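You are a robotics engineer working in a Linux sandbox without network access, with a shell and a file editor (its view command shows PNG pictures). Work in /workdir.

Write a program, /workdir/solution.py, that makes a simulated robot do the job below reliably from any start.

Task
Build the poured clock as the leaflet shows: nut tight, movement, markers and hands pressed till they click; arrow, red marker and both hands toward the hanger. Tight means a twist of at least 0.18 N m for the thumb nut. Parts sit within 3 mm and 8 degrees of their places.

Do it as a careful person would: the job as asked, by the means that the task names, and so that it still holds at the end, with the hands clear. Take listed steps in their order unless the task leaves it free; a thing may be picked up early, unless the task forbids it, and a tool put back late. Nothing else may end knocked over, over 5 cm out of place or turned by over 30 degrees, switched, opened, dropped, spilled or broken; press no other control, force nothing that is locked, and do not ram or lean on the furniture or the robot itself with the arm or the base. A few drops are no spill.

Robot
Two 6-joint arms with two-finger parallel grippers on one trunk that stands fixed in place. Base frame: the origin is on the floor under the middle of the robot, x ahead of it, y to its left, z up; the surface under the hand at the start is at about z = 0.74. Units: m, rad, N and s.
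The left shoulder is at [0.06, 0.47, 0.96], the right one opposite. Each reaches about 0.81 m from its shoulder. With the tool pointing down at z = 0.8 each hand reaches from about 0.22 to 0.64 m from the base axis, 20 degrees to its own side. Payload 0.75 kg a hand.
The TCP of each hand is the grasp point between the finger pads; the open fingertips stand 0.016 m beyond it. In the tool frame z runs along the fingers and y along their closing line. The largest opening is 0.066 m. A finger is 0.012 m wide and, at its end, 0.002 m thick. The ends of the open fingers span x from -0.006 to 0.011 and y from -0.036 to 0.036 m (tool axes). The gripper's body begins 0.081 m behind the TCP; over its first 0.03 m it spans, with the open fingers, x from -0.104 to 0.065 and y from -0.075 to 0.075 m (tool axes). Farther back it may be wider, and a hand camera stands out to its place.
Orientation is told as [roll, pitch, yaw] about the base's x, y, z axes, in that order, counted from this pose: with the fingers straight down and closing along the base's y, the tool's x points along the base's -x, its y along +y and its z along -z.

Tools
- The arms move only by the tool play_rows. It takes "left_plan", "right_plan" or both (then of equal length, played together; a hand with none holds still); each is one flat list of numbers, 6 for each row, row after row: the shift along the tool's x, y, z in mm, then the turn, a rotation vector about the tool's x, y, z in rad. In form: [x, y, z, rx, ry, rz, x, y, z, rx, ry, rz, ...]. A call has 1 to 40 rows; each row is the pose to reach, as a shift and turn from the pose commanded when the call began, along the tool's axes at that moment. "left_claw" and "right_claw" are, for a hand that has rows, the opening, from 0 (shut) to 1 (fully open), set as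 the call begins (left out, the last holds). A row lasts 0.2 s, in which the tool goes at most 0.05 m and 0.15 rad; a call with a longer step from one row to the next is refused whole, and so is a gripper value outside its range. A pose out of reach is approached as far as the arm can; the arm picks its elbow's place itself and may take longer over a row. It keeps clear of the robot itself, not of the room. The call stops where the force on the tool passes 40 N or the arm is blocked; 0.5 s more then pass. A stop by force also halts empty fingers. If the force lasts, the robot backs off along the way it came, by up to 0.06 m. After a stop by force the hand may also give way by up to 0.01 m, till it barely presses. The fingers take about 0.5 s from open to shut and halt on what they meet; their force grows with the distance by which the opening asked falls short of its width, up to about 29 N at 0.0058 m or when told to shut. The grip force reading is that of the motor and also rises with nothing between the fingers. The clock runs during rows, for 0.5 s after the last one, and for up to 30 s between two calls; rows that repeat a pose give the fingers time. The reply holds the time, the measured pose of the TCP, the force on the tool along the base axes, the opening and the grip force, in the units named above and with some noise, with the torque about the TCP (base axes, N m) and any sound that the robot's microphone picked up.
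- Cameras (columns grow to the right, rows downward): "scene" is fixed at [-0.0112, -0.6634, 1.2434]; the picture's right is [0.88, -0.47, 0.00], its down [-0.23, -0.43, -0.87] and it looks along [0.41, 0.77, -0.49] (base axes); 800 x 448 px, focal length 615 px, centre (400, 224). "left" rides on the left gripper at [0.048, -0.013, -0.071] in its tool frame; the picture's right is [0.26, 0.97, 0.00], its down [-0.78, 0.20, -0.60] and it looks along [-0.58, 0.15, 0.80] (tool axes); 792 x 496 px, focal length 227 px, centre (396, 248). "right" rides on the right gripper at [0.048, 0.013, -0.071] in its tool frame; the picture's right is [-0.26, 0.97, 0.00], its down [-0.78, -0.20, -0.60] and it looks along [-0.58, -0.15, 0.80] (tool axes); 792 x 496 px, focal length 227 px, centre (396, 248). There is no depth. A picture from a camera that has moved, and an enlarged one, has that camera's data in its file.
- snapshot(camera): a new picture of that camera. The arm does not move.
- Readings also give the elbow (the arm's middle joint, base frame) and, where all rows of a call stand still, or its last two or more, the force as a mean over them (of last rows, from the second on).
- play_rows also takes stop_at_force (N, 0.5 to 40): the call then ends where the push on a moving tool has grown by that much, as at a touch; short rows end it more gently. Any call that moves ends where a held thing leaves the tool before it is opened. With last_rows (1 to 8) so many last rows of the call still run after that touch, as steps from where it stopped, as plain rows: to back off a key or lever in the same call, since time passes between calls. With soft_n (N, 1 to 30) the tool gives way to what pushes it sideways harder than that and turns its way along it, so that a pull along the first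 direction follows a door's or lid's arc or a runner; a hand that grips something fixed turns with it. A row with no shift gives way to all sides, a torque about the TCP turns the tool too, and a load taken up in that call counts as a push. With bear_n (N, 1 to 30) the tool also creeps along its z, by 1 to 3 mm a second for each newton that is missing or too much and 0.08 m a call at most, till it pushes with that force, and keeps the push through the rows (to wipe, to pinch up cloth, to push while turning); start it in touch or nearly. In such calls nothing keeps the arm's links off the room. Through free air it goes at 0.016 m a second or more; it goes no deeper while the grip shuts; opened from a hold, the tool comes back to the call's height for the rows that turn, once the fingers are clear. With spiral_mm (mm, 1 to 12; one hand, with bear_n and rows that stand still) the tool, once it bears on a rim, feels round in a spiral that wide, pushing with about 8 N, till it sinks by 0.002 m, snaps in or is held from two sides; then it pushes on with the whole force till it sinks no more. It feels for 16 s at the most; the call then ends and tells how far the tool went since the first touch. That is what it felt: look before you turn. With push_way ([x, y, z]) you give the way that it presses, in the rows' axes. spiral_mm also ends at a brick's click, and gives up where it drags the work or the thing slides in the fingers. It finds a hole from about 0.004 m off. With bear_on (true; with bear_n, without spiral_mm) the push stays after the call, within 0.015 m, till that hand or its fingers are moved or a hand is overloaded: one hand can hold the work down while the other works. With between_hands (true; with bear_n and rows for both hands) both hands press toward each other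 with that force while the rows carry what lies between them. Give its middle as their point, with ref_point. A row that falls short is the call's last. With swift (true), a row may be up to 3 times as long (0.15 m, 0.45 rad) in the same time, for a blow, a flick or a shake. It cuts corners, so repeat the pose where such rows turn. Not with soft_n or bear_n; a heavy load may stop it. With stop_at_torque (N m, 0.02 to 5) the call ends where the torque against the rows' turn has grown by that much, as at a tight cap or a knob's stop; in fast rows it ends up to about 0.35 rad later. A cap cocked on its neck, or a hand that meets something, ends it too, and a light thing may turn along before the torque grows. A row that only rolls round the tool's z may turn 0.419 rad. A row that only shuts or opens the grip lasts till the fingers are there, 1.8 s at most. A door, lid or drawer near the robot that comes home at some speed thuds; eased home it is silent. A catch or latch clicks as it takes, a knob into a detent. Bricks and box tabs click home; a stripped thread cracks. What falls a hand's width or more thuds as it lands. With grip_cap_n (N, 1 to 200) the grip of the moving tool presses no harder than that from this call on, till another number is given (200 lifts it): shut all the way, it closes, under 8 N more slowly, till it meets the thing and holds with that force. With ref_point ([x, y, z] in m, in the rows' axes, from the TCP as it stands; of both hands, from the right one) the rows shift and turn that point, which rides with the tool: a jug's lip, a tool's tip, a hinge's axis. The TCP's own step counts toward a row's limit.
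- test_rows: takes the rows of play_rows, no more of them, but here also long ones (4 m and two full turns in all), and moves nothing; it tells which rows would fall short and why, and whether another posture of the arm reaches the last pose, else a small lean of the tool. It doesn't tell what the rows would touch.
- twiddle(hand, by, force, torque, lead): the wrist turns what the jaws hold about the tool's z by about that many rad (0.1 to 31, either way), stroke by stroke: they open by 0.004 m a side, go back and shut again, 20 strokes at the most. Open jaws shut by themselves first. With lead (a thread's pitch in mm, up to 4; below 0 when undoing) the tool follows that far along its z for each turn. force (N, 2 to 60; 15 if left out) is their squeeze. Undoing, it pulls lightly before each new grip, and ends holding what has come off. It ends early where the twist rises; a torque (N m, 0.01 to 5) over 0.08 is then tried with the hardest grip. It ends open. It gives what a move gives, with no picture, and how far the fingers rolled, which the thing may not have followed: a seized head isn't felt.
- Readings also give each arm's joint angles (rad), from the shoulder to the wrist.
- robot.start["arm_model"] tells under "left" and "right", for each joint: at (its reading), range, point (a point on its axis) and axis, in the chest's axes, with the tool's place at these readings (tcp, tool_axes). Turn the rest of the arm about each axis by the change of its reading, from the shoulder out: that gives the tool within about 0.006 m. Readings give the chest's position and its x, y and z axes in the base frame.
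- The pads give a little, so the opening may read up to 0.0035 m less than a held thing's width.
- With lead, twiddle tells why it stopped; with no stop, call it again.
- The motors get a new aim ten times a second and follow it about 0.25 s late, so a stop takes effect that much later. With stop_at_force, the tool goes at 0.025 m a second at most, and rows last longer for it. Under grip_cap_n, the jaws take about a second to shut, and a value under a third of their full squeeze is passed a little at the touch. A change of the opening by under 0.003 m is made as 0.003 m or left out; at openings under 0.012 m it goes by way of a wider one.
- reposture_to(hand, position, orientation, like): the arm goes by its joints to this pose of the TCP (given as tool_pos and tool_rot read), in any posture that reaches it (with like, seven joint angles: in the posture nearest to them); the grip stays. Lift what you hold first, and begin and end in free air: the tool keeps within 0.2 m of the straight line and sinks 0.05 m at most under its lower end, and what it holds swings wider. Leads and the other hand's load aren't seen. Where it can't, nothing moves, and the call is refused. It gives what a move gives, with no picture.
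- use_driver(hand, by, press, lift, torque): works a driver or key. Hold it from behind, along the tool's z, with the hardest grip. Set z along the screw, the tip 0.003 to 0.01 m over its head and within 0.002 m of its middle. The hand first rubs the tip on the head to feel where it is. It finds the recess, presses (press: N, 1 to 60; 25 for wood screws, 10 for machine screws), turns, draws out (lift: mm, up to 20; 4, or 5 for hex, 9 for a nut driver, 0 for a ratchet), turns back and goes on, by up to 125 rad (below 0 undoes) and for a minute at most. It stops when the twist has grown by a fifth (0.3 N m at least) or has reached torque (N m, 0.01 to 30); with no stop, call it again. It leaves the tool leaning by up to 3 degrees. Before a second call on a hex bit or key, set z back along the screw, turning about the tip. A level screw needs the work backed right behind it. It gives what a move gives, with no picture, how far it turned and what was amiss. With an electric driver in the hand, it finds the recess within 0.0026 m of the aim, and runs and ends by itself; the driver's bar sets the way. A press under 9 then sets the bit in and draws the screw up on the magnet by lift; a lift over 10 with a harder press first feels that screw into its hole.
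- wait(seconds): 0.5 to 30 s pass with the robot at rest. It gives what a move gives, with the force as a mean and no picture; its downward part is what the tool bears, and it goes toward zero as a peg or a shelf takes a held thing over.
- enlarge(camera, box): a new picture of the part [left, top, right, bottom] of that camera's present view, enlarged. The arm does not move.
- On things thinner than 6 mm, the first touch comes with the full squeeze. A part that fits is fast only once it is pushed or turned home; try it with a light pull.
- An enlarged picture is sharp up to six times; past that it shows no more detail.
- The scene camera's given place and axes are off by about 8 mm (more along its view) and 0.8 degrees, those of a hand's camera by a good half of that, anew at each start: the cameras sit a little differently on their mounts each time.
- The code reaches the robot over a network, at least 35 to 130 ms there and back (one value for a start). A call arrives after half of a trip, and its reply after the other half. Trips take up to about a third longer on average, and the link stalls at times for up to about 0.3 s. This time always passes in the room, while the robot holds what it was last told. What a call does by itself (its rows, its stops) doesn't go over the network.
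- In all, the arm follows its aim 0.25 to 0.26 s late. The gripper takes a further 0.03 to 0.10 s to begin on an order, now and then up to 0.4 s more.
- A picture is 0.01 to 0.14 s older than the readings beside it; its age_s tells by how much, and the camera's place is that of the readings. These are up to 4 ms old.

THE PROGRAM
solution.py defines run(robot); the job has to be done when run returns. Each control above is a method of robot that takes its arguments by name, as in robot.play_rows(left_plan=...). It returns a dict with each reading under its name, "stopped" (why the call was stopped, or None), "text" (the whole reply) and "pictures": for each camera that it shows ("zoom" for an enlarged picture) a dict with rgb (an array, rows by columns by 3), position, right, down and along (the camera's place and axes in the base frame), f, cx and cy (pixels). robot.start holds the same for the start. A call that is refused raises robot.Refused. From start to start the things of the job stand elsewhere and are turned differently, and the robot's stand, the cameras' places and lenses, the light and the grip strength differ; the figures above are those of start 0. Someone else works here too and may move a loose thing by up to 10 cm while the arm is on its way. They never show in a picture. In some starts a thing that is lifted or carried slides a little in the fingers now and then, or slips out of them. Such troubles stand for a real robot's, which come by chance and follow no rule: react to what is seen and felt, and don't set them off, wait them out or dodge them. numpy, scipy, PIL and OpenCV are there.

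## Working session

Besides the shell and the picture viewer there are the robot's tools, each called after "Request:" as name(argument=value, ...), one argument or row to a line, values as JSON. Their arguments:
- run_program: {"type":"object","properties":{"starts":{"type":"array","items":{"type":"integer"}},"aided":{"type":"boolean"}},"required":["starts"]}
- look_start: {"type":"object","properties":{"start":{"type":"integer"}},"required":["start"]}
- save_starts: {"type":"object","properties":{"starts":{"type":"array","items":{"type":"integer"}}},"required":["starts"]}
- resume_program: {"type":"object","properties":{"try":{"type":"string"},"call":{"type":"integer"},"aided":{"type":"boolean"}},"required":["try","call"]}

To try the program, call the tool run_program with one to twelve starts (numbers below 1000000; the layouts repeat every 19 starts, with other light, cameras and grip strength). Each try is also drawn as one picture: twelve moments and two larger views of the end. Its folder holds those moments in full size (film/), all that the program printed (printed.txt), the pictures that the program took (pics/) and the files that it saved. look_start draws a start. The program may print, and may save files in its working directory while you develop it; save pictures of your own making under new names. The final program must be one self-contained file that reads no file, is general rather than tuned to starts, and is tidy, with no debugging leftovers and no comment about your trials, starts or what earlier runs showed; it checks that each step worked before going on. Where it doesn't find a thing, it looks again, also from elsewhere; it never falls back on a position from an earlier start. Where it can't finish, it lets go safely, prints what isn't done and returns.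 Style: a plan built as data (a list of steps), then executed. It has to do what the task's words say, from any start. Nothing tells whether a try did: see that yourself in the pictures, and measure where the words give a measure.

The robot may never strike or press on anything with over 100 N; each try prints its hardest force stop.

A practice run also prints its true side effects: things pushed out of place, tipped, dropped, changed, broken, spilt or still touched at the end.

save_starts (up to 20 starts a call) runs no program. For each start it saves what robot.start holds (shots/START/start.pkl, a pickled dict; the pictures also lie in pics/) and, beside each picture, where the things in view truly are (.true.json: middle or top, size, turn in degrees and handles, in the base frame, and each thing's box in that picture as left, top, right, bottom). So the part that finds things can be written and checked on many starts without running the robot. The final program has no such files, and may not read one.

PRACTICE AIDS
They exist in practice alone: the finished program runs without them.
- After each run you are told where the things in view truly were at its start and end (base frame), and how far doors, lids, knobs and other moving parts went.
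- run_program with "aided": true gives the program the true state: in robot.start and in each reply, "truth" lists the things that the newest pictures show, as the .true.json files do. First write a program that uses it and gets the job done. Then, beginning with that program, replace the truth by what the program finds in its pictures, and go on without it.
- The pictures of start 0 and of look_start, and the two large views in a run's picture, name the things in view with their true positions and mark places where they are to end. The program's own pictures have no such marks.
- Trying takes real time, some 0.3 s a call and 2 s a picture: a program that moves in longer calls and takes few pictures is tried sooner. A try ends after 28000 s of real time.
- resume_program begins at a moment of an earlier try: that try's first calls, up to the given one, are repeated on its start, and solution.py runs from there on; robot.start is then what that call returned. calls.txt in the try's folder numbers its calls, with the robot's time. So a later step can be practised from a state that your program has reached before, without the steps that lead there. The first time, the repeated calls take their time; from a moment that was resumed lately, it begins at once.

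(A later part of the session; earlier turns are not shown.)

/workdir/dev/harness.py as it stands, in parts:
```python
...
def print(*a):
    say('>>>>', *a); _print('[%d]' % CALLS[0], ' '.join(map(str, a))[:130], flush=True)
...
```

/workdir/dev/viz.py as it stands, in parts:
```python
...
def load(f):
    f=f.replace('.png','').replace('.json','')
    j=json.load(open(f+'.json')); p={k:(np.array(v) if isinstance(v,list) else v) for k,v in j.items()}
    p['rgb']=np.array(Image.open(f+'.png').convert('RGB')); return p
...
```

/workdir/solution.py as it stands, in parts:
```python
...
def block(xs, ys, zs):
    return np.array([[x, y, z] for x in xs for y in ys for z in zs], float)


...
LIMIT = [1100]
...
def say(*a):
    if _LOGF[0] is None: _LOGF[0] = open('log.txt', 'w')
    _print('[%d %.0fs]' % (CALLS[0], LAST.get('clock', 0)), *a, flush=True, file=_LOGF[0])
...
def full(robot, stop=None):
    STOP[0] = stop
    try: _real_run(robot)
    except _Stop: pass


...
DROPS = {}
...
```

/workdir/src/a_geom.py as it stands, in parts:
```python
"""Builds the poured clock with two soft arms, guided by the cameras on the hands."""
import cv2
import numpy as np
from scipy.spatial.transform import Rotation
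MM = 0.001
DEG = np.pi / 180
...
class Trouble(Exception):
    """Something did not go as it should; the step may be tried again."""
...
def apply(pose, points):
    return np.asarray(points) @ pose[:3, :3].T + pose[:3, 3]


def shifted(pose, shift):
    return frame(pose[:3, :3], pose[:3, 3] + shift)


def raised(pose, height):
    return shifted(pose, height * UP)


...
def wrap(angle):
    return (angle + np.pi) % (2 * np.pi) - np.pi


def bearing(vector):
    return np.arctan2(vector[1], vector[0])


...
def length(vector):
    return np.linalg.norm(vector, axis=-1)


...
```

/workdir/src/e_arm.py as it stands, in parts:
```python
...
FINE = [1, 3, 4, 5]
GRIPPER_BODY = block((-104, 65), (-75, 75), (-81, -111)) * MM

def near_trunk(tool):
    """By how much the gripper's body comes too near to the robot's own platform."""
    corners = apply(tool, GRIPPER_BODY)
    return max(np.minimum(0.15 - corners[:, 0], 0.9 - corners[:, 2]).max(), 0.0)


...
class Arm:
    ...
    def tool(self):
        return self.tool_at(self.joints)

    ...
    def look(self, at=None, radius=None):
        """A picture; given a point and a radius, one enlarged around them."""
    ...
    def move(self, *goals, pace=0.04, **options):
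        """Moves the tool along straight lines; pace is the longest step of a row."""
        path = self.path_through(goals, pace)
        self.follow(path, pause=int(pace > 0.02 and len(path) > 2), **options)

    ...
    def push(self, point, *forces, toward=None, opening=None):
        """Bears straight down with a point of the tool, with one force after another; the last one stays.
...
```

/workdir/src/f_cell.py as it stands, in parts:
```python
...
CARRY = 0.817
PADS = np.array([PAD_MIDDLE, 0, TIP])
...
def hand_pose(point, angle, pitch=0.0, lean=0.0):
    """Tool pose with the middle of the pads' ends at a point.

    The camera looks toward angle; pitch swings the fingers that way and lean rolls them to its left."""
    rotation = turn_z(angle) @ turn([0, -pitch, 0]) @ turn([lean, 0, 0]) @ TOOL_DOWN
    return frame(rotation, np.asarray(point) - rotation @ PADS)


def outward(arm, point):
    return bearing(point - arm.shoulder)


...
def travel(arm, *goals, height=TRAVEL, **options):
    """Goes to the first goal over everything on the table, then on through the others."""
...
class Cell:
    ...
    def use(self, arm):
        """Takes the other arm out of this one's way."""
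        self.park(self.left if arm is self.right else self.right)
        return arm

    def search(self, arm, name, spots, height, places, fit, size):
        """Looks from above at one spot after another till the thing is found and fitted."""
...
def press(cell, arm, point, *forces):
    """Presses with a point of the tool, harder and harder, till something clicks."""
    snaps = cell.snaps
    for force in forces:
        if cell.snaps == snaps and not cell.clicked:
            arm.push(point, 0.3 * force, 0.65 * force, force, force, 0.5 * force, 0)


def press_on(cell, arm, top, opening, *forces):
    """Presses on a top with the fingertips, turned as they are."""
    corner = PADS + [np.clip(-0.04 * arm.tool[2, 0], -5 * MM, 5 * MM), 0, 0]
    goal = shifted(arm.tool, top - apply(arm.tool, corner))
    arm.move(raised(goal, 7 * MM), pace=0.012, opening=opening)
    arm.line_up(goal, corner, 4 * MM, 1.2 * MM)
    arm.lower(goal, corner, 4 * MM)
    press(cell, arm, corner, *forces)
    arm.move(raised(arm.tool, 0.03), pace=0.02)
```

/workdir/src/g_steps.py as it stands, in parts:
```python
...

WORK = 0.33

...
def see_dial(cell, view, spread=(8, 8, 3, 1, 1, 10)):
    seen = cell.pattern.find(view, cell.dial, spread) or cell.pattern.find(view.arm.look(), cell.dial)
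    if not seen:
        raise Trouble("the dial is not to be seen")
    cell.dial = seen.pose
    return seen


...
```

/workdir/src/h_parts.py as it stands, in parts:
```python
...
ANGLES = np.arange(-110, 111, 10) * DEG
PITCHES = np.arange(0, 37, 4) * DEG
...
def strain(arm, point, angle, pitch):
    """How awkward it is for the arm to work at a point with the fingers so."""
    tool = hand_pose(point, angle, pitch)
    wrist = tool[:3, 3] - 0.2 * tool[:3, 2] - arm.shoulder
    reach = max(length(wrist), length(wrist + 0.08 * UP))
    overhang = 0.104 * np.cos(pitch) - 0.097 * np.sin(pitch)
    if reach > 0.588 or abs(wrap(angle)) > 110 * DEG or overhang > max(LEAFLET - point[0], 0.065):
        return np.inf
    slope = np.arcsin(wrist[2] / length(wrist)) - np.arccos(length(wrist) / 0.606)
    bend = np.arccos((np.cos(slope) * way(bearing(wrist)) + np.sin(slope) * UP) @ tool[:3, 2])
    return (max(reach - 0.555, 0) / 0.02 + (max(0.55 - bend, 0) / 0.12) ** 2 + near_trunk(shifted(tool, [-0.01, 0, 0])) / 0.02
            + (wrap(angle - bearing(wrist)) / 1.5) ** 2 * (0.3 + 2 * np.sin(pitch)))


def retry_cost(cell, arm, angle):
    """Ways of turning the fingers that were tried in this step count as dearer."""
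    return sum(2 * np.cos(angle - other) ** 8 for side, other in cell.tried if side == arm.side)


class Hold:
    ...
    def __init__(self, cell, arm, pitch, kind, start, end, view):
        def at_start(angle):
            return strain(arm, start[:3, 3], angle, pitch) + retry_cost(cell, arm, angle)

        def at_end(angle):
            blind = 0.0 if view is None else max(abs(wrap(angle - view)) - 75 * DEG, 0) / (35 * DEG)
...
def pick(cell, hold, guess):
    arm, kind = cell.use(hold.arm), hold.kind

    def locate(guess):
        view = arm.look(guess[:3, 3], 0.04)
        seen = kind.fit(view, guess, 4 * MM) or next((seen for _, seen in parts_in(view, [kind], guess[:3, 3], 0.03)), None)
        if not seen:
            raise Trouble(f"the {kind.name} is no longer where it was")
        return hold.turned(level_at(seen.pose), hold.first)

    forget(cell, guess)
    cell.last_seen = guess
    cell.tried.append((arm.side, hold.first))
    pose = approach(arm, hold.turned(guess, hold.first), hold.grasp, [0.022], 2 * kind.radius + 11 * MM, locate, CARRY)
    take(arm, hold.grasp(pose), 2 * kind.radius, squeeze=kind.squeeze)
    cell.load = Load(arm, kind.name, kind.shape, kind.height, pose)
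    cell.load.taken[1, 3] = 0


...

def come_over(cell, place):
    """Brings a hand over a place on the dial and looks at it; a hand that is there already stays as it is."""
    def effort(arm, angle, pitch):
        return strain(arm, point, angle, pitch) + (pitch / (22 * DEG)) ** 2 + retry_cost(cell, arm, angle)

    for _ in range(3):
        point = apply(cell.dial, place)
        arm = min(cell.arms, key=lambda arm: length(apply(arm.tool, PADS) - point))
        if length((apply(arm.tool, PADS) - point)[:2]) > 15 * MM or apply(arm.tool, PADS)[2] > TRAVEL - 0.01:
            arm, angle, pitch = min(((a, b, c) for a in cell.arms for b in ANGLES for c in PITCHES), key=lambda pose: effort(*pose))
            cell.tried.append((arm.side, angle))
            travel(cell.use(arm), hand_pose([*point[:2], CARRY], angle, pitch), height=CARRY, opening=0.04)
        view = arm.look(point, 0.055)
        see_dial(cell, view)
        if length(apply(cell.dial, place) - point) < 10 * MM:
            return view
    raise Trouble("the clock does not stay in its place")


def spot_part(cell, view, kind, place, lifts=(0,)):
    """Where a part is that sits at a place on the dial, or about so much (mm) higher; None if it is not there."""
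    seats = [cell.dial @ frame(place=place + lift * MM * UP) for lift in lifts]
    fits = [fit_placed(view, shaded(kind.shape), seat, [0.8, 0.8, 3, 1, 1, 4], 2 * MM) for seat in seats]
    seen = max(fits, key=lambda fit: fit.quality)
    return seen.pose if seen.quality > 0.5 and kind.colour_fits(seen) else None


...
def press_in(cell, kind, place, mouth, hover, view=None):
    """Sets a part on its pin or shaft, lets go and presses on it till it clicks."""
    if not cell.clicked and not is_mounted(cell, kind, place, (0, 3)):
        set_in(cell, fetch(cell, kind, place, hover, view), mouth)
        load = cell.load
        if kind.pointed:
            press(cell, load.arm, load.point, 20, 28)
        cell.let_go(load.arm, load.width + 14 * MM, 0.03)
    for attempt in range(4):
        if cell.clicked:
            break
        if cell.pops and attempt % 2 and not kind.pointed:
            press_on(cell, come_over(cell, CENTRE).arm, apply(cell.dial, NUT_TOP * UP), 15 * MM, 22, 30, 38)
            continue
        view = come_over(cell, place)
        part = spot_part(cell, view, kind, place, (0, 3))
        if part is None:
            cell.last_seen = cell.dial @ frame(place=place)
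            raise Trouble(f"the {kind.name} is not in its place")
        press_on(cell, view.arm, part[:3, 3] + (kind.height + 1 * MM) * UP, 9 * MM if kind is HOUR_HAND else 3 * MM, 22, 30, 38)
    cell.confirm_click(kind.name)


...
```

Request:
resume_program(
  try="031_start24",
  call=213,
  aided=true,
)

```text
start 24: the program ran to its end; ended at 704 s after 343 calls; force stops 0; side effects: none; picture: runs/033_start24/film.png
truly, at the start (base frame, m): clock case middle [0.384, 0.145, 0.753], turned -54.0 degrees; poured dial middle [0.44, 0.417, 0.792], turned -94.0 degrees; rubber washer middle [0.447, -0.09, 0.754], turned 90.0 degrees; clock movement middle [0.283, 0.427, 0.771], turned -94.0 degrees; thumb nut middle [0.636, -0.156, 0.744], turned -94.0 degrees; twelve marker middle [0.292, -0.191, 0.75], turned 90.0 degrees; hour marker middle [0.342, -0.243, 0.75], turned 90.0 degrees; hour marker middle [0.292, -0.087, 0.75], turned 90.0 degrees; quarter marker middle [0.342, -0.139, 0.75], turned 90.0 degrees; hour marker middle [0.392, -0.191, 0.75], turned 90.0 degrees; hour marker middle [0.292, -0.243, 0.75], turned 90.0 degrees; quarter marker middle [0.392, -0.087, 0.75], turned 90.0 degrees; hour marker middle [0.292, -0.139, 0.75], turned 90.0 degrees; hour marker middle [0.342, -0.191, 0.75], turned 90.0 degrees; quarter marker middle [0.392, -0.243, 0.75], turned 90.0 degrees; hour marker middle [0.342, -0.087, 0.75], turned 90.0 degrees
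truly, at the end (base frame, m): clock case middle [0.331, 0.076, 0.753], turned -69.0 degrees; poured dial middle [0.31, 0.067, 0.769], turned -69.0 degrees; rubber washer middle [0.309, 0.068, 0.774], turned 123.0 degrees; clock movement middle [0.305, 0.066, 0.775], turned -69.0 degrees; thumb nut middle [0.309, 0.067, 0.78], turned -31.0 degrees; twelve marker middle [0.382, 0.095, 0.778], turned 52.0 degrees; hour marker middle [0.298, -0.01, 0.778], turned 93.0 degrees; hour marker middle [0.322, 0.144, 0.778], turned 156.0 degrees; hour marker middle [0.261, 0.006, 0.778], turned 65.0 degrees; hour marker middle [0.37, 0.018, 0.778], turned 152.0 degrees; quarter marker middle [0.282, 0.14, 0.778], turned 72.0 degrees; hour marker middle [0.359, 0.128, 0.778], turned 160.0 degrees; hour marker middle [0.387, 0.055, 0.778], turned 46.0 degrees; quarter marker middle [0.338, -0.006, 0.778], turned 92.0 degrees; hour marker middle [0.249, 0.116, 0.778], turned 82.0 degrees; hour hand middle [0.328, 0.074, 0.791], turned -70.0 degrees
[556] end; sim 704 real 887 s
```

```bash
cd /workdir && cat > dev/presses.py <<'EOF'
import sys, re
for f in sys.argv[1:]:
    print('==', f); row = None
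    for l in open(f):
        if 'STEP' in l:
            if row: print(row)
            row = re.sub(r'press on the |slip on the | marker', '', l[l.index('STEP') + 5:].strip())[:16].ljust(17)
        elif row is None: continue
        elif ' hold ' in l: row += ' H' + l.split('hold ')[1][0] + l.split('pitch ')[1].split()[0]
        elif 'PECK' in l: row += ' +' if 'True' in l else ' .'
        elif 'PRESS ON' in l: row += ' P' + l.split('PRESS ON ')[1][0] + l.split('pitch ')[1].split()[0]
        elif re.search(r'push [1-9]\d', l): row += ' f' + l.split('push ')[1].split()[0]
        elif '!!' in l: row += ' <' + ('reach' if 'out of reach' in l else 'left' if 'left the tool' in l else 'tq' if 'torque grew' in l else ' '.join(l.split('!!')[1].split()[1:])[:22].replace(' None', '')) + '>'
        elif '>>>>' in l: row += ' !![' + l.split(': ', 1)[-1].strip()[:48] + ']'
        elif ' spot ' in l and 'nut' not in l: row += ' s' + ('-' if ' None q' in l else '') + re.search(r'q0?([\d.]+)', l.split('deg')[-1] if 'deg' in l else l).group(1)
        elif 'INJECTED' in l: row += ' DROP'
    print(row)
EOF
python3 dev/presses.py runs/033_start24/log.txt; grep -A7 "PRESS ON" runs/033_start24/log.txt | grep -E "PRESS|lower|push" | cut -c1-110 | head -40
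```

```text
== runs/033_start24/log.txt
9 red             Hr28 . + <reach> s.96 Pr27 f22 <snap> f30
10 brass at 9     Hr28 <snap> + <reach>
11 brass at 6     Hr4 + s.94 Pr3 <snap> f22
12 brass at 3     Hr0 + s.99 Pr1 <snap> f22
13 white at 10    Hl16 + s.96 Pl16 f22 f30 <snap> f38
14 white at 8     Hr20 + s.97 Pr20 <reach> f22 <reach> f30 <reach> f38 s.97 Pr19 <snap> f22
15 white at 11    Hl28 + s.91 Pl27 f22 <snap> f30
16 white at 7     Hr12 + s.96 Pr12 <snap> f22
17 white at 1     Hr20 + s.92 Pr19 f22 f30 f38 s.99 Pr19 <snap> f22
18 white at 5     Hr0 + s.97 Pr0 <snap> f22
19 white at 2     Hr12 + s.97 Pr11 <snap> f22
20 white at 4     Hr0 . . + s.97 Pr1 <snap> f22
21 hour hand      Hr16 + <snap> f20
22 minute hand    Hr12 . + <snap> f20 !![[556 704s] >>>> end; sim 704 real 887 s]
[237 335s]     PRESS ON right pitch 27 [392.   93.5 783.6]
[240 338s]       lower    [0.6 1.  1.3] F[-3.2, -4.7, 7.0] w3.8
[241 340s]       push 22  [1.3 2.1 1.5] F[5.5, 7.7, 2.3] w3.8
[242 342s]       push 30  [0.8 1.1 1.8] F[-4.3, -7.0, 0.5] w3.8
[281 382s]     PRESS ON right pitch 3 [244.   42.3 783.7]
[284 385s]       lower    [-0.6  0.5  1.1] F[-3.3, -9.7, 6.3] w2.0
[285 387s]       push 22  [-0.6  0.   0.1] F[0.0, 2.3, -2.4] w2.1
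[299 403s]     PRESS ON right pitch 1 [343.4  -6.5 783.1]
[303 407s]       lower    [0.3 1.6 1.2] F[-2.9, -4.4, 6.4] w2.0
[304 409s]       push 22  [0.5 2.1 0.2] F[3.1, 5.7, 0.2] w2.2
[322 433s]     PRESS ON left pitch 16 [332.4 143.5 782.9]
[325 436s]       lower    [ 0.6 -0.6  0.9] F[-4.4, 5.1, 8.4] w3.6
[326 438s]       push 22  [ 1.2 -0.9  0.9] F[2.1, -2.9, -1.5] w3.6
[327 440s]       push 30  [ 1.9 -1.3  1.1] F[2.3, -3.2, -1.4] w3.6
[328 441s]       push 38  [ 3.1 -0.9  0.5] F[4.6, -5.5, -3.4] w3.6
[348 465s]     PRESS ON right pitch 20 [259.  118.1 784.4]
[351 468s]       lower    [1.  1.1 0.4] F[-2.9, -9.4, 5.3] w3.8
[352 469s]       push 22  [ 0.3  0.1 -0.6] F[2.9, 7.1, 20.9] w3.8
[354 471s]       push 30  [-0.4 -0.3 -0.5] F[0.7, 2.3, 18.3] w3.6
[356 473s]       push 38  [ 0.  -0.2 -0.7] F[-0.5, -3.1, 20.7] w3.7
[359 475s]     PRESS ON right pitch 19 [258.7 117.8 784.2]
[362 479s]       lower    [-0.3  1.1  0.6] F[-3.0, -8.7, 5.8] w3.8
[363 480s]       push 22  [0.1 2.5 0.4] F[1.7, 7.7, -2.3] w3.8
[382 507s]     PRESS ON left pitch 27 [366.3 127.1 782.9]
[386 511s]       lower    [0.9 0.2 1. ] F[-2.4, 3.1, 8.9] w3.4
[387 513s]       push 22  [3.3 0.1 2.1] F[1.7, -2.0, -0.9] w3.4
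[388 514s]       push 30  [4.2 1.4 0.7] F[1.8, -2.4, -1.3] w3.4
[406 536s]     PRESS ON right pitch 12 [239.6  79.5 784.3]
[409 540s]       lower    [0.3 2.  0.7] F[-2.2, -6.3, 2.8] w3.4
[410 541s]       push 22  [ 0.6  2.4 -0.6] F[1.2, 2.2, 0.2] w3.4
[426 559s]     PRESS ON right pitch 19 [392.7  54.2 783.3]
[429 562s]       lower    [-0.2  0.2  0.8] F[-3.5, -6.0, 5.9] w3.7
[430 564s]       push 22  [-0.2  0.1  0.9] F[0.7, 2.0, 0.4] w3.8
[431 566s]       push 30  [1.7 1.8 5. ] F[-3.5, -5.7, 0.9] w3.8
[432 568s]       push 38  [1.  1.  1.4] F[4.2, 8.2, -1.6] w3.8
[434 569s]     PRESS ON right pitch 19 [393.8  55.8 783.6]
[438 574s]       lower    [0.8 1.1 1.1] F[-6.8, -10.5, 5.9] w3.8
[439 575s]       push 22  [ 0.9  1.2 -0.1] F[7.3, 9.7, 0.2] w3.8
[460 598s]     PRESS ON right pitch 0 [267.8   7.  784.3]
[463 601s]       lower    [0.3 0.2 0.3] F[-3.0, -7.6, 4.2] w3.6
```

```bash
cd /workdir && grep -B3 -A1 "out of reach" runs/033_start24/log.txt | cut -c1-220 | head -16; python3 - <<'EOF'
import pickle
L=pickle.load(open('/workdir/runs/033_start24/log.pkl','rb'))
for n,name,a,r in L:
    if 'out of reach' in r['text']: print(n,name,{k:(v if not isinstance(v,list) else len(v)//6) for k,v in a.items()}, r['right_tool_pos'], r['right_tool_rot'], r['right_width'], r['right_elbow'])
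EOF
```

```text
[232 330s]       lower 4  [-0.3 -0.6  4.1] tilt 0.4 h-0.1 F[-5.1, -9.3, 4.1] w15.9
[233 331s]       push 8   [-0.7 -1.3  1.1] tilt 0.6 h-0.3 F[1.1, 0.7, 7.9] w15.9
[233 331s]     PECK red marker True
[234 333s]    !! ["right hand out of reach, approached as far as the arm can: row 1 (row 1: the arm can't take that pose from this posture; short by 0.0 m and 0.052 rad)"]
[237 335s]     dial [318.2  68.9 772. ] h18.5 t0.1 | [-0.5 -0.4  0. ] mm [ 0.1 -0.1 -0.5] deg n135
--
[259 359s]    !! play_rows snap None
[259 359s]       push 8   [-1.  -1.7  0.2] tilt 1.3 h0.3 F[-0.6, -3.3, 7.2] w16.0
[259 359s]     PECK brass marker True
[260 361s]    !! ["right hand out of reach, approached as far as the arm can: row 1 (row 1: the arm can't take that pose from this posture; short by 0.0 m and 0.052 rad)"]
[262 362s] ==== STEP 11 press on the brass marker at 6
--
[348 465s]    spot white marker [-0.2 -0.6  1.9] mm [ 0.1  0.2 -0.2] deg q0.97 | true hour marker [0.252, 0.119] h170 t0 z[0.773, 0.785]
[348 465s]     PRESS ON right pitch 20 [259.  118.1 784.4]
[351 468s]       lower    [1.  1.1 0.4] F[-2.9, -9.4, 5.3] w3.8
[352 469s]    !! ["right hand out of reach, approached as far as the arm can: row 3 (row 3: the arm would meet the robot's body; short by 0.005 m and 0.017 rad)"]
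234 play_rows {'right_plan': 1, 'right_claw': 0.45303030303030306} [0.3826, 0.0934, 0.7958] [0.033, -0.485, 1.003] 0.0299 [0.1989, -0.2289, 1.0859]
260 play_rows {'right_plan': 1, 'right_claw': 0.45454545454545453} [0.2832, 0.1429, 0.7959] [0.0, -0.51, 1.199] 0.03 [0.154, -0.208, 1.0871]
352 play_rows {'right_plan': 6} [0.2501, 0.1233, 0.8045] [-0.027, -0.361, 1.384] 0.0038 [0.1451, -0.2109, 1.0989]
354 play_rows {'right_plan': 6} [0.2494, 0.123, 0.8045] [-0.028, -0.356, 1.386] 0.0036 [0.1442, -0.2111, 1.099]
356 play_rows {'right_plan': 7} [0.2497, 0.1232, 0.8043] [-0.032, -0.351, 1.389] 0.0037 [0.1441, -0.2098, 1.0981]
```

```bash
cd /workdir && python3 - <<'EOF'
def sub(path, old, new, count=1):
    s = open(path).read()
    assert s.count(old) >= 1, (path, old)
    open(path, 'w').write(s.replace(old, new, count))
h, f, e, g = 'src/h_parts.py', 'src/f_cell.py', 'src/e_arm.py', 'src/g_steps.py'
sub(e, "GRIPPER_BODY = block((-104, 65), (-75, 75), (-81, -111)) * MM", "GRIPPER_BODY = np.vstack([block((-104, 65), (-30, 30), (-81, -111)), block((-25, 25), (-75, 75), (-81, -111))]) * MM")
sub(e, "np.minimum(0.15 - corners[:, 0]", "np.minimum(0.16 - corners[:, 0]")
sub(h, "near_trunk(shifted(tool, [-0.01, 0, 0])) / 0.02", "near_trunk(shifted(tool, [-0.025, 0, 0])) / 0.015")
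sub(g, "WORK = 0.33", "WORK = 0.335")
sub(h, '''def retry_cost(cell, arm, angle):
    """Ways of turning the fingers that were tried in this step count as dearer."""
    return sum(2 * np.cos(angle - other) ** 8 for side, other in cell.tried if side == arm.side)
''', '''def retry_cost(cell, deed, arm, angle):
    """Ways of turning the fingers that were tried for a deed in this step count as dearer."""
    return sum(2 * np.cos(angle - other) ** 8 for *who, other in cell.tried if who == [deed, arm.side])
''')
sub(h, "+ retry_cost(cell, arm, angle)\n\n        def at_end", '+ retry_cost(cell, "pick", arm, angle)\n\n        def at_end')
sub(h, "cell.tried.append((arm.side, hold.first))", 'cell.tried.append(("pick", arm.side, hold.first))')
s = open(h).read()
i, j = s.index('def come_over('), s.index('def spot_part(')
s = s[:i] + '''def come_over(cell, place):
    """Brings a hand over a place on the dial, as upright as can be, and looks at it."""
    def effort(arm, angle, pitch):
        change = min(length(apply(arm.tool, PADS) - point) / 0.15, 1) + 0.3 * abs(wrap(angle - looking(arm.tool)))
        return strain(arm, point, angle, pitch) + (pitch / (12 * DEG)) ** 2 + retry_cost(cell, "press", arm, angle) + change

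    for _ in range(3):
        point = apply(cell.dial, place)
        arm, angle, pitch = min(itertools.product(cell.arms, ANGLES, PITCHES), key=lambda option: effort(*option))
        travel(cell.use(arm), hand_pose([*point[:2], CARRY], angle, pitch), height=CARRY, opening=0.035)
        view = arm.look(point, 0.055)
        see_dial(cell, view)
        if length(apply(cell.dial, place) - point) < 10 * MM:
            return view
    raise Trouble("the clock does not stay in its place")


''' + s[j:]
open(h, 'w').write(s)
sub(h, '''            press(cell, load.arm, load.point, 20, 28)
''', '''            press(cell, load.arm, load.point, 20, 28)
        else:
            load.arm.push(load.point, 0)
''')
sub(f, '''def outward(arm, point):''', '''def looking(tool):
    """The way in which the hand's camera looks."""
    return bearing(-tool[:3, 0])


def outward(arm, point):''')
sub(f, '''    arm.move(raised(goal, 7 * MM), pace=0.012, opening=opening)
''', '''    cell.tried.append(("press", arm.side, looking(arm.tool)))
    arm.move(raised(goal, 7 * MM), pace=0.012, opening=opening)
''')
sub('src/a_geom.py', 'import cv2\n', 'import itertools\n\nimport cv2\n')
EOF
cat > dev/x.py <<'EOF'
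def experiment(robot):
    LIMIT[0] = 700
    rng = np.random.default_rng(int(abs(robot.start['left_tool_pos'][0]) * 1e6) + int(robot.start['pictures']['scene']['rgb'].sum()))
    for name in ('movement', 'dial', 'rubber washer', 'thumb nut'): DROPS[name] = [float(np.round(rng.uniform(0.1, 0.95), 2))]
    say('DROPS', DROPS)
    full(robot, stop=8)
EOF
./build.sh dev/x.py; python3 -c "
import solution as s
print(s.near_trunk(s.hand_pose([.25,.1,.78],1.4,.35)))"
```

```text
2269 solution.py
0.0
```

Request:
run_program(
  starts=[1,3,6,9,10,11,14,15],
  aided=true,
)

```text
start 1: the program ran to its end; ended at 346 s after 247 calls; force stops 0; side effects: none; picture: runs/034_start1/film.png
truly, at the start (base frame, m): clock case middle [0.443, 0.038, 0.753], turned 33.0 degrees; poured dial middle [0.488, 0.299, 0.792], turned -89.0 degrees; rubber washer middle [0.494, -0.189, 0.754], turned 89.0 degrees; clock movement middle [0.33, 0.295, 0.771], turned -89.0 degrees; thumb nut middle [0.727, -0.268, 0.744], turned -110.0 degrees; twelve marker middle [0.337, -0.287, 0.75], turned 89.0 degrees; hour marker middle [0.386, -0.34, 0.75], turned 89.0 degrees; hour marker middle [0.339, -0.183, 0.75], turned 89.0 degrees; quarter marker middle [0.388, -0.236, 0.75], turned 89.0 degrees; hour marker middle [0.437, -0.289, 0.75], turned 89.0 degrees; hour marker middle [0.336, -0.339, 0.75], turned 89.0 degrees; quarter marker middle [0.439, -0.185, 0.75], turned 89.0 degrees; hour marker middle [0.338, -0.235, 0.75], turned 89.0 degrees; hour marker middle [0.387, -0.288, 0.75], turned 89.0 degrees; quarter marker middle [0.436, -0.341, 0.75], turned 89.0 degrees; hour marker middle [0.389, -0.184, 0.75], turned 89.0 degrees
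truly, at the end (base frame, m): poured dial middle [0.325, -0.013, 0.771], turned -62.0 degrees; rubber washer middle [0.325, -0.013, 0.775], turned 26.0 degrees; clock movement middle [0.321, -0.015, 0.776], turned -63.0 degrees; thumb nut middle [0.325, -0.012, 0.789], turned -97.0 degrees; twelve marker middle [0.337, -0.288, 0.75], turned 89.0 degrees; hour marker middle [0.386, -0.341, 0.75], turned 89.0 degrees; quarter marker middle [0.388, -0.237, 0.75], turned 89.0 degrees; hour marker middle [0.437, -0.29, 0.75], turned 89.0 degrees; hour marker middle [0.336, -0.34, 0.75], turned 89.0 degrees; quarter marker middle [0.439, -0.186, 0.75], turned 89.0 degrees; hour marker middle [0.338, -0.236, 0.75], turned 89.0 degrees; hour marker middle [0.387, -0.289, 0.75], turned 89.0 degrees; quarter marker middle [0.436, -0.342, 0.75], turned 89.0 degrees; hour marker middle [0.389, -0.185, 0.75], turned 89.0 degrees; hour marker middle [0.438, -0.238, 0.75], turned 89.0 degrees; hour hand middle [0.522, -0.265, 0.748], turned -91.0 degrees
[54] press the movement into the case: injected drop
[95] lay the dial on the case: injected drop
[140] lay the dial on the case: stopped in row 2 (left hand): the held thing left the tool; the commanded pose is now the measured one
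[165] slip on the washer: injected drop
[180] slip on the washer: the fingers meet something on their way down
[220] slip on the thumb nut: injected drop
[247] end; sim 346 real 665 s

start 3: the program ran to its end; ended at 631 s after 368 calls; force stops 0; side effects: none; picture: runs/034_start3/film.png
truly, at the start (base frame, m): clock case middle [0.371, 0.112, 0.753], turned 135.0 degrees; poured dial middle [0.472, 0.413, 0.792], turned -94.0 degrees; rubber washer middle [0.44, -0.096, 0.754], turned 92.0 degrees; clock movement middle [0.314, 0.423, 0.771], turned -94.0 degrees; thumb nut middle [0.615, -0.159, 0.744], turned -64.0 degrees; twelve marker middle [0.288, -0.202, 0.75], turned 92.0 degrees; hour marker middle [0.339, -0.252, 0.75], turned 92.0 degrees; hour marker middle [0.285, -0.098, 0.75], turned 92.0 degrees; quarter marker middle [0.336, -0.148, 0.75], turned 92.0 degrees; hour marker middle [0.388, -0.199, 0.75], turned 92.0 degrees; hour marker middle [0.289, -0.254, 0.75], turned 92.0 degrees; quarter marker middle [0.385, -0.095, 0.75], turned 92.0 degrees; hour marker middle [0.286, -0.15, 0.75], turned 92.0 degrees; hour marker middle [0.338, -0.2, 0.75], turned 92.0 degrees; quarter marker middle [0.389, -0.251, 0.75], turned 92.0 degrees; hour marker middle [0.335, -0.096, 0.75], turned 92.0 degrees
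truly, at the end (base frame, m): clock case middle [0.345, 0.075, 0.753], turned -69.0 degrees; poured dial middle [0.323, 0.066, 0.77], turned -69.0 degrees; rubber washer middle [0.323, 0.067, 0.774], turned 138.0 degrees; clock movement middle [0.319, 0.065, 0.775], turned -69.0 degrees; thumb nut middle [0.41, -0.022, 0.752], turned 178.0 degrees; twelve marker middle [0.287, -0.203, 0.75], turned 92.0 degrees; hour marker middle [0.339, -0.253, 0.75], turned 92.0 degrees; hour marker middle [0.284, -0.099, 0.75], turned 92.0 degrees; quarter marker middle [0.336, -0.149, 0.75], turned 92.0 degrees; hour marker middle [0.387, -0.199, 0.75], turned 92.0 degrees; hour marker middle [0.289, -0.254, 0.75], turned 92.0 degrees; quarter marker middle [0.384, -0.096, 0.75], turned 92.0 degrees; hour marker middle [0.286, -0.151, 0.75], turned 92.0 degrees; hour marker middle [0.337, -0.201, 0.75], turned 92.0 degrees; quarter marker middle [0.389, -0.251, 0.75], turned 92.0 degrees; hour marker middle [0.334, -0.097, 0.75], turned 92.0 degrees
[49] press the movement into the case: injected drop
[102] lay the dial on the case: injected drop
[119] lay the dial on the case: the fingers missed what they were to take
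[185] slip on the washer: injected drop
[224] slip on the thumb nut: injected drop
[254] slip on the thumb nut: no thumb nut is to be found
[282] slip on the thumb nut: no thumb nut is to be found
[310] slip on the thumb nut: no thumb nut is to be found
[338] slip on the thumb nut: no thumb nut is to be found
[367] slip on the thumb nut: no thumb nut is to be found
[367] Not done: slip on the thumb nut; tighten the thumb nut; press on the red marker; press on the brass marker at 9; press on the bras
[368] end; sim 631 real 1256 s

start 6: the program ran to its end; ended at 412 s after 312 calls; force stops 0; side effects: none; picture: runs/034_start6/film.png
truly, at the start (base frame, m): clock case middle [0.435, 0.031, 0.753], turned 53.0 degrees; poured dial middle [0.481, 0.302, 0.792], turned -86.0 degrees; rubber washer middle [0.488, -0.214, 0.754], turned 92.0 degrees; clock movement middle [0.323, 0.292, 0.771], turned -86.0 degrees; thumb nut middle [0.726, -0.256, 0.744], turned -140.0 degrees; twelve marker middle [0.337, -0.321, 0.75], turned 92.0 degrees; hour marker middle [0.389, -0.371, 0.75], turned 92.0 degrees; hour marker middle [0.333, -0.217, 0.75], turned 92.0 degrees; quarter marker middle [0.385, -0.267, 0.75], turned 92.0 degrees; hour marker middle [0.437, -0.317, 0.75], turned 92.0 degrees; hour marker middle [0.339, -0.373, 0.75], turned 92.0 degrees; quarter marker middle [0.433, -0.213, 0.75], turned 92.0 degrees; hour marker middle [0.335, -0.269, 0.75], turned 92.0 degrees; hour marker middle [0.387, -0.319, 0.75], turned 92.0 degrees; quarter marker middle [0.439, -0.369, 0.75], turned 92.0 degrees; hour marker middle [0.383, -0.215, 0.75], turned 92.0 degrees
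truly, at the end (base frame, m): clock case middle [0.355, 0.019, 0.753], turned -63.0 degrees; poured dial middle [0.335, 0.009, 0.77], turned -62.0 degrees; rubber washer middle [0.334, 0.009, 0.774], turned 39.0 degrees; clock movement middle [0.33, 0.006, 0.775], turned -62.0 degrees; thumb nut middle [0.334, 0.008, 0.788], turned -11.0 degrees; twelve marker middle [0.337, -0.321, 0.75], turned 92.0 degrees; hour marker middle [0.389, -0.371, 0.75], turned 92.0 degrees; hour marker middle [0.333, -0.217, 0.75], turned 92.0 degrees; quarter marker middle [0.385, -0.267, 0.75], turned 92.0 degrees; hour marker middle [0.437, -0.317, 0.75], turned 92.0 degrees; hour marker middle [0.339, -0.373, 0.75], turned 92.0 degrees; quarter marker middle [0.433, -0.213, 0.75], turned 92.0 degrees; hour marker middle [0.335, -0.269, 0.75], turned 92.0 degrees; hour marker middle [0.387, -0.319, 0.75], turned 92.0 degrees; quarter marker middle [0.439, -0.369, 0.75], turned 92.0 degrees; hour marker middle [0.383, -0.215, 0.75], turned 92.0 degrees
[53] press the movement into the case: injected drop
[89] press the movement into the case: the movement does not click home
[150] lay the dial on the case: injected drop
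[182] lay the dial on the case: stopped in row 1 (left hand): the held thing left the tool; the commanded pose is now the measured one
[206] slip on the washer: injected drop
[221] slip on the washer: the fingers meet something on their way down
[268] slip on the thumb nut: injected drop
[282] slip on the thumb nut: the thumb nut is no longer where it was
[312] end; sim 412 real 788 s

start 9: the program ran to its end; ended at 623 s after 389 calls; force stops 0; side effects: none; picture: runs/034_start9/film.png
truly, at the start (base frame, m): clock case middle [0.413, 0.138, 0.753], turned -113.0 degrees; poured dial middle [0.464, 0.422, 0.792], turned -83.0 degrees; rubber washer middle [0.447, -0.09, 0.754], turned 90.0 degrees; clock movement middle [0.307, 0.403, 0.771], turned -83.0 degrees; thumb nut middle [0.671, -0.161, 0.744], turned 158.0 degrees; twelve marker middle [0.292, -0.191, 0.75], turned 90.0 degrees; hour marker middle [0.342, -0.243, 0.75], turned 90.0 degrees; hour marker middle [0.292, -0.087, 0.75], turned 90.0 degrees; quarter marker middle [0.342, -0.139, 0.75], turned 90.0 degrees; hour marker middle [0.392, -0.191, 0.75], turned 90.0 degrees; hour marker middle [0.292, -0.243, 0.75], turned 90.0 degrees; quarter marker middle [0.392, -0.087, 0.75], turned 90.0 degrees; hour marker middle [0.292, -0.139, 0.75], turned 90.0 degrees; hour marker middle [0.342, -0.191, 0.75], turned 90.0 degrees; quarter marker middle [0.392, -0.243, 0.75], turned 90.0 degrees; hour marker middle [0.342, -0.087, 0.75], turned 90.0 degrees
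truly, at the end (base frame, m): clock case middle [0.346, 0.078, 0.753], turned -67.0 degrees; poured dial middle [0.324, 0.069, 0.77], turned -66.0 degrees; rubber washer middle [0.324, 0.069, 0.774], turned 94.0 degrees; clock movement middle [0.32, 0.067, 0.775], turned -67.0 degrees; thumb nut middle [0.613, -0.132, 0.752], turned -8.0 degrees; twelve marker middle [0.292, -0.191, 0.75], turned 90.0 degrees; hour marker middle [0.342, -0.243, 0.75], turned 90.0 degrees; hour marker middle [0.292, -0.087, 0.75], turned 90.0 degrees; quarter marker middle [0.342, -0.139, 0.75], turned 90.0 degrees; hour marker middle [0.392, -0.191, 0.75], turned 90.0 degrees; hour marker middle [0.292, -0.243, 0.75], turned 90.0 degrees; quarter marker middle [0.392, -0.087, 0.75], turned 90.0 degrees; hour marker middle [0.292, -0.139, 0.75], turned 90.0 degrees; hour marker middle [0.342, -0.191, 0.75], turned 90.0 degrees; quarter marker middle [0.392, -0.243, 0.75], turned 90.0 degrees; hour marker middle [0.342, -0.087, 0.75], turned 90.0 degrees
[29] set the case ready: stopped in row 7 (left hand): the held thing left the tool; the commanded pose is now the measured one
[64] press the movement into the case: injected drop
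[87] press the movement into the case: stopped in row 5 (left hand): the held thing left the tool; the commanded pose is now the measur
[129] lay the dial on the case: injected drop
[201] slip on the washer: injected drop
[243] slip on the thumb nut: stopped in row 6 (right hand): the held thing left the tool; the commanded pose is now the measured one
[274] slip on the thumb nut: no thumb nut is to be found
[302] slip on the thumb nut: no thumb nut is to be found
[332] slip on the thumb nut: no thumb nut is to be found
[360] slip on the thumb nut: no thumb nut is to be found
[388] slip on the thumb nut: no thumb nut is to be found
[388] Not done: slip on the thumb nut; tighten the thumb nut; press on the red marker; press on the brass marker at 9; press on the bras
[389] end; sim 623 real 1246 s

start 10: the program ran to its end; ended at 457 s after 310 calls; force stops 0; side effects: none; picture: runs/034_start10/film.png
truly, at the start (base frame, m): clock case middle [0.494, 0.026, 0.753], turned 16.0 degrees; poured dial middle [0.513, 0.312, 0.792], turned -85.0 degrees; rubber washer middle [0.497, -0.19, 0.754], turned 90.0 degrees; clock movement middle [0.356, 0.299, 0.771], turned -85.0 degrees; thumb nut middle [0.72, -0.243, 0.744], turned -125.0 degrees; twelve marker middle [0.342, -0.291, 0.75], turned 90.0 degrees; hour marker middle [0.392, -0.343, 0.75], turned 90.0 degrees; hour marker middle [0.342, -0.187, 0.75], turned 90.0 degrees; quarter marker middle [0.392, -0.239, 0.75], turned 90.0 degrees; hour marker middle [0.442, -0.291, 0.75], turned 90.0 degrees; hour marker middle [0.342, -0.343, 0.75], turned 90.0 degrees; quarter marker middle [0.442, -0.187, 0.75], turned 90.0 degrees; hour marker middle [0.342, -0.239, 0.75], turned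 90.0 degrees; hour marker middle [0.392, -0.291, 0.75], turned 90.0 degrees; quarter marker middle [0.442, -0.343, 0.75], turned 90.0 degrees; hour marker middle [0.392, -0.187, 0.75], turned 90.0 degrees
truly, at the end (base frame, m): clock case middle [0.344, -0.011, 0.753], turned -64.0 degrees; poured dial middle [0.323, -0.022, 0.77], turned -63.0 degrees; rubber washer middle [0.323, -0.022, 0.774], turned 54.0 degrees; clock movement middle [0.319, -0.024, 0.775], turned -63.0 degrees; thumb nut middle [0.323, -0.022, 0.788], turned -144.0 degrees; twelve marker middle [0.343, -0.289, 0.75], turned 90.0 degrees; hour marker middle [0.392, -0.341, 0.75], turned 90.0 degrees; hour marker middle [0.343, -0.185, 0.75], turned 90.0 degrees; quarter marker middle [0.393, -0.237, 0.75], turned 90.0 degrees; hour marker middle [0.443, -0.289, 0.75], turned 90.0 degrees; hour marker middle [0.343, -0.341, 0.75], turned 90.0 degrees; quarter marker middle [0.436, -0.187, 0.75], turned 74.0 degrees; hour marker middle [0.343, -0.237, 0.75], turned 90.0 degrees; hour marker middle [0.393, -0.289, 0.75], turned 90.0 degrees; quarter marker middle [0.442, -0.341, 0.75], turned 90.0 degrees; hour marker middle [0.393, -0.185, 0.75], turned 90.0 degrees
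[55] press the movement into the case: injected drop
[100] lay the dial on the case: injected drop
[181] slip on the washer: injected drop
[196] slip on the washer: the fingers meet something on their way down
[214] slip on the washer: the fingers missed what they were to take
[228] slip on the washer: the fingers meet something on their way down
[243] slip on the washer: the fingers meet something on their way down
[284] slip on the thumb nut: injected drop
[310] end; sim 457 real 879 s

start 11: the program ran to its end; ended at 508 s after 349 calls; force stops 0; side effects: none; picture: runs/034_start11/film.png
truly, at the start (base frame, m): clock case middle [0.466, 0.062, 0.753], turned 82.0 degrees; poured dial middle [0.46, 0.442, 0.792], turned -81.0 degrees; rubber washer middle [0.452, -0.127, 0.754], turned 85.0 degrees; clock movement middle [0.304, 0.417, 0.771], turned -81.0 degrees; thumb nut middle [0.6, -0.14, 0.744], turned -91.0 degrees; twelve marker middle [0.288, -0.213, 0.75], turned 85.0 degrees; hour marker middle [0.333, -0.269, 0.75], turned 85.0 degrees; hour marker middle [0.298, -0.109, 0.75], turned 85.0 degrees; quarter marker middle [0.343, -0.166, 0.75], turned 85.0 degrees; hour marker middle [0.388, -0.222, 0.75], turned 85.0 degrees; hour marker middle [0.283, -0.265, 0.75], turned 85.0 degrees; quarter marker middle [0.397, -0.119, 0.75], turned 85.0 degrees; hour marker middle [0.293, -0.161, 0.75], turned 85.0 degrees; hour marker middle [0.338, -0.218, 0.75], turned 85.0 degrees; quarter marker middle [0.383, -0.274, 0.75], turned 85.0 degrees; hour marker middle [0.347, -0.114, 0.75], turned 85.0 degrees
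truly, at the end (base frame, m): clock case middle [0.354, 0.056, 0.753], turned -66.0 degrees; poured dial middle [0.333, 0.046, 0.77], turned -65.0 degrees; rubber washer middle [0.332, 0.046, 0.774], turned 35.0 degrees; clock movement middle [0.328, 0.045, 0.775], turned -66.0 degrees; thumb nut middle [0.332, 0.047, 0.788], turned -99.0 degrees; twelve marker middle [0.288, -0.211, 0.75], turned 85.0 degrees; hour marker middle [0.333, -0.268, 0.75], turned 85.0 degrees; hour marker middle [0.298, -0.107, 0.75], turned 85.0 degrees; quarter marker middle [0.343, -0.164, 0.75], turned 85.0 degrees; hour marker middle [0.387, -0.221, 0.75], turned 85.0 degrees; hour marker middle [0.283, -0.263, 0.75], turned 85.0 degrees; quarter marker middle [0.397, -0.117, 0.75], turned 85.0 degrees; hour marker middle [0.293, -0.159, 0.75], turned 85.0 degrees; hour marker middle [0.338, -0.216, 0.75], turned 85.0 degrees; quarter marker middle [0.382, -0.272, 0.75], turned 84.0 degrees; hour marker middle [0.347, -0.112, 0.75], turned 85.0 degrees
[53] press the movement into the case: injected drop
[97] press the movement into the case: the movement does not click home
[144] lay the dial on the case: injected drop
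[187] lay the dial on the case: stopped in row 11 (left hand): the held thing left the tool; the commanded pose is now the measured one
[212] slip on the washer: injected drop
[226] slip on the washer: the fingers meet something on their way down
[242] slip on the washer: the fingers missed what they were to take
[257] slip on the washer: the fingers meet something on their way down
[271] slip on the washer: the fingers meet something on their way down
[319] slip on the thumb nut: injected drop
[349] end; sim 508 real 1009 s

start 14: the program ran to its end; ended at 702 s after 413 calls; force stops 0; side effects: none; picture: runs/034_start14/film.png
truly, at the start (base frame, m): clock case middle [0.437, 0.128, 0.753], turned -14.0 degrees; poured dial middle [0.507, 0.392, 0.792], turned -101.0 degrees; rubber washer middle [0.499, -0.067, 0.754], turned 88.0 degrees; clock movement middle [0.352, 0.421, 0.771], turned -101.0 degrees; thumb nut middle [0.583, -0.077, 0.748], turned -41.0 degrees; twelve marker middle [0.341, -0.162, 0.75], turned 88.0 degrees; hour marker middle [0.389, -0.216, 0.75], turned 88.0 degrees; hour marker middle [0.344, -0.058, 0.75], turned 88.0 degrees; quarter marker middle [0.392, -0.112, 0.75], turned 88.0 degrees; hour marker middle [0.441, -0.166, 0.75], turned 88.0 degrees; hour marker middle [0.339, -0.214, 0.75], turned 88.0 degrees; quarter marker middle [0.444, -0.062, 0.75], turned 88.0 degrees; hour marker middle [0.342, -0.11, 0.75], turned 88.0 degrees; hour marker middle [0.391, -0.164, 0.75], turned 88.0 degrees; quarter marker middle [0.439, -0.218, 0.75], turned 88.0 degrees; hour marker middle [0.394, -0.06, 0.75], turned 88.0 degrees
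truly, at the end (base frame, m): clock case middle [0.35, 0.12, 0.753], turned -64.0 degrees; poured dial middle [0.33, 0.11, 0.77], turned -64.0 degrees; rubber washer middle [0.33, 0.109, 0.774], turned -72.0 degrees; clock movement middle [0.325, 0.107, 0.775], turned -63.0 degrees; thumb nut middle [0.395, 0.067, 0.777], turned -11.0 degrees; twelve marker middle [0.341, -0.162, 0.75], turned 88.0 degrees; hour marker middle [0.389, -0.216, 0.75], turned 88.0 degrees; hour marker middle [0.344, -0.059, 0.75], turned 88.0 degrees; quarter marker middle [0.392, -0.112, 0.75], turned 88.0 degrees; hour marker middle [0.441, -0.166, 0.75], turned 88.0 degrees; hour marker middle [0.339, -0.214, 0.75], turned 88.0 degrees; quarter marker middle [0.444, -0.062, 0.75], turned 88.0 degrees; hour marker middle [0.342, -0.11, 0.75], turned 88.0 degrees; hour marker middle [0.391, -0.164, 0.75], turned 88.0 degrees; quarter marker middle [0.439, -0.218, 0.75], turned 88.0 degrees; hour marker middle [0.394, -0.06, 0.75], turned 88.0 degrees
[48] press the movement into the case: injected drop
[136] lay the dial on the case: injected drop
[203] slip on the washer: injected drop
[229] slip on the washer: the rubber washer is not on the spindle
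[256] slip on the washer: the fingers meet something on their way down
[295] slip on the thumb nut: injected drop
[330] slip on the thumb nut: no thumb nut is to be found
[362] slip on the thumb nut: no thumb nut is to be found
[394] slip on the thumb nut: no thumb nut is to be found
[413] TIME LIMIT
[413] end; sim 702 real 1414 s

start 15: the program ran to its end; ended at 468 s after 332 calls; force stops 0; side effects: none; picture: runs/034_start15/film.png
truly, at the start (base frame, m): clock case middle [0.398, 0.116, 0.753], turned 25.0 degrees; poured dial middle [0.459, 0.39, 0.792], turned -86.0 degrees; rubber washer middle [0.449, -0.083, 0.754], turned 91.0 degrees; clock movement middle [0.301, 0.379, 0.771], turned -86.0 degrees; thumb nut middle [0.505, -0.111, 0.748], turned -165.0 degrees; twelve marker middle [0.297, -0.187, 0.75], turned 91.0 degrees; hour marker middle [0.348, -0.238, 0.75], turned 91.0 degrees; hour marker middle [0.294, -0.083, 0.75], turned 91.0 degrees; quarter marker middle [0.345, -0.134, 0.75], turned 91.0 degrees; hour marker middle [0.397, -0.185, 0.75], turned 91.0 degrees; hour marker middle [0.298, -0.239, 0.75], turned 91.0 degrees; quarter marker middle [0.394, -0.081, 0.75], turned 91.0 degrees; hour marker middle [0.295, -0.135, 0.75], turned 91.0 degrees; hour marker middle [0.347, -0.186, 0.75], turned 91.0 degrees; quarter marker middle [0.398, -0.237, 0.75], turned 91.0 degrees; hour marker middle [0.344, -0.082, 0.75], turned 91.0 degrees
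truly, at the end (base frame, m): clock case middle [0.349, 0.077, 0.753], turned -63.0 degrees; poured dial middle [0.459, 0.39, 0.792], turned -86.0 degrees; rubber washer middle [0.449, -0.083, 0.754], turned 91.0 degrees; clock movement middle [0.293, 0.211, 0.757], turned 105.0 degrees; thumb nut middle [0.505, -0.111, 0.748], turned -165.0 degrees; twelve marker middle [0.297, -0.187, 0.75], turned 91.0 degrees; hour marker middle [0.348, -0.238, 0.75], turned 91.0 degrees; hour marker middle [0.294, -0.083, 0.75], turned 91.0 degrees; quarter marker middle [0.345, -0.134, 0.75], turned 91.0 degrees; hour marker middle [0.397, -0.185, 0.75], turned 91.0 degrees; hour marker middle [0.298, -0.239, 0.75], turned 91.0 degrees; quarter marker middle [0.394, -0.081, 0.75], turned 91.0 degrees; hour marker middle [0.295, -0.135, 0.75], turned 91.0 degrees; hour marker middle [0.347, -0.186, 0.75], turned 91.0 degrees; quarter marker middle [0.398, -0.237, 0.75], turned 91.0 degrees; hour marker middle [0.344, -0.082, 0.75], turned 91.0 degrees
[45] press the movement into the case: the movement is no longer where it was
[68] press the movement into the case: the movement is no longer where it was
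[99] press the movement into the case: injected drop
[177] press the movement into the case: the movement is not to be found
[255] press the movement into the case: the movement is not to be found
[331] press the movement into the case: the movement is not to be found
[331] Not done: press the movement into the case; lay the dial on the case; bring the arms into line; slip on the washer; slip on the th
[332] end; sim 468 real 807 s
```

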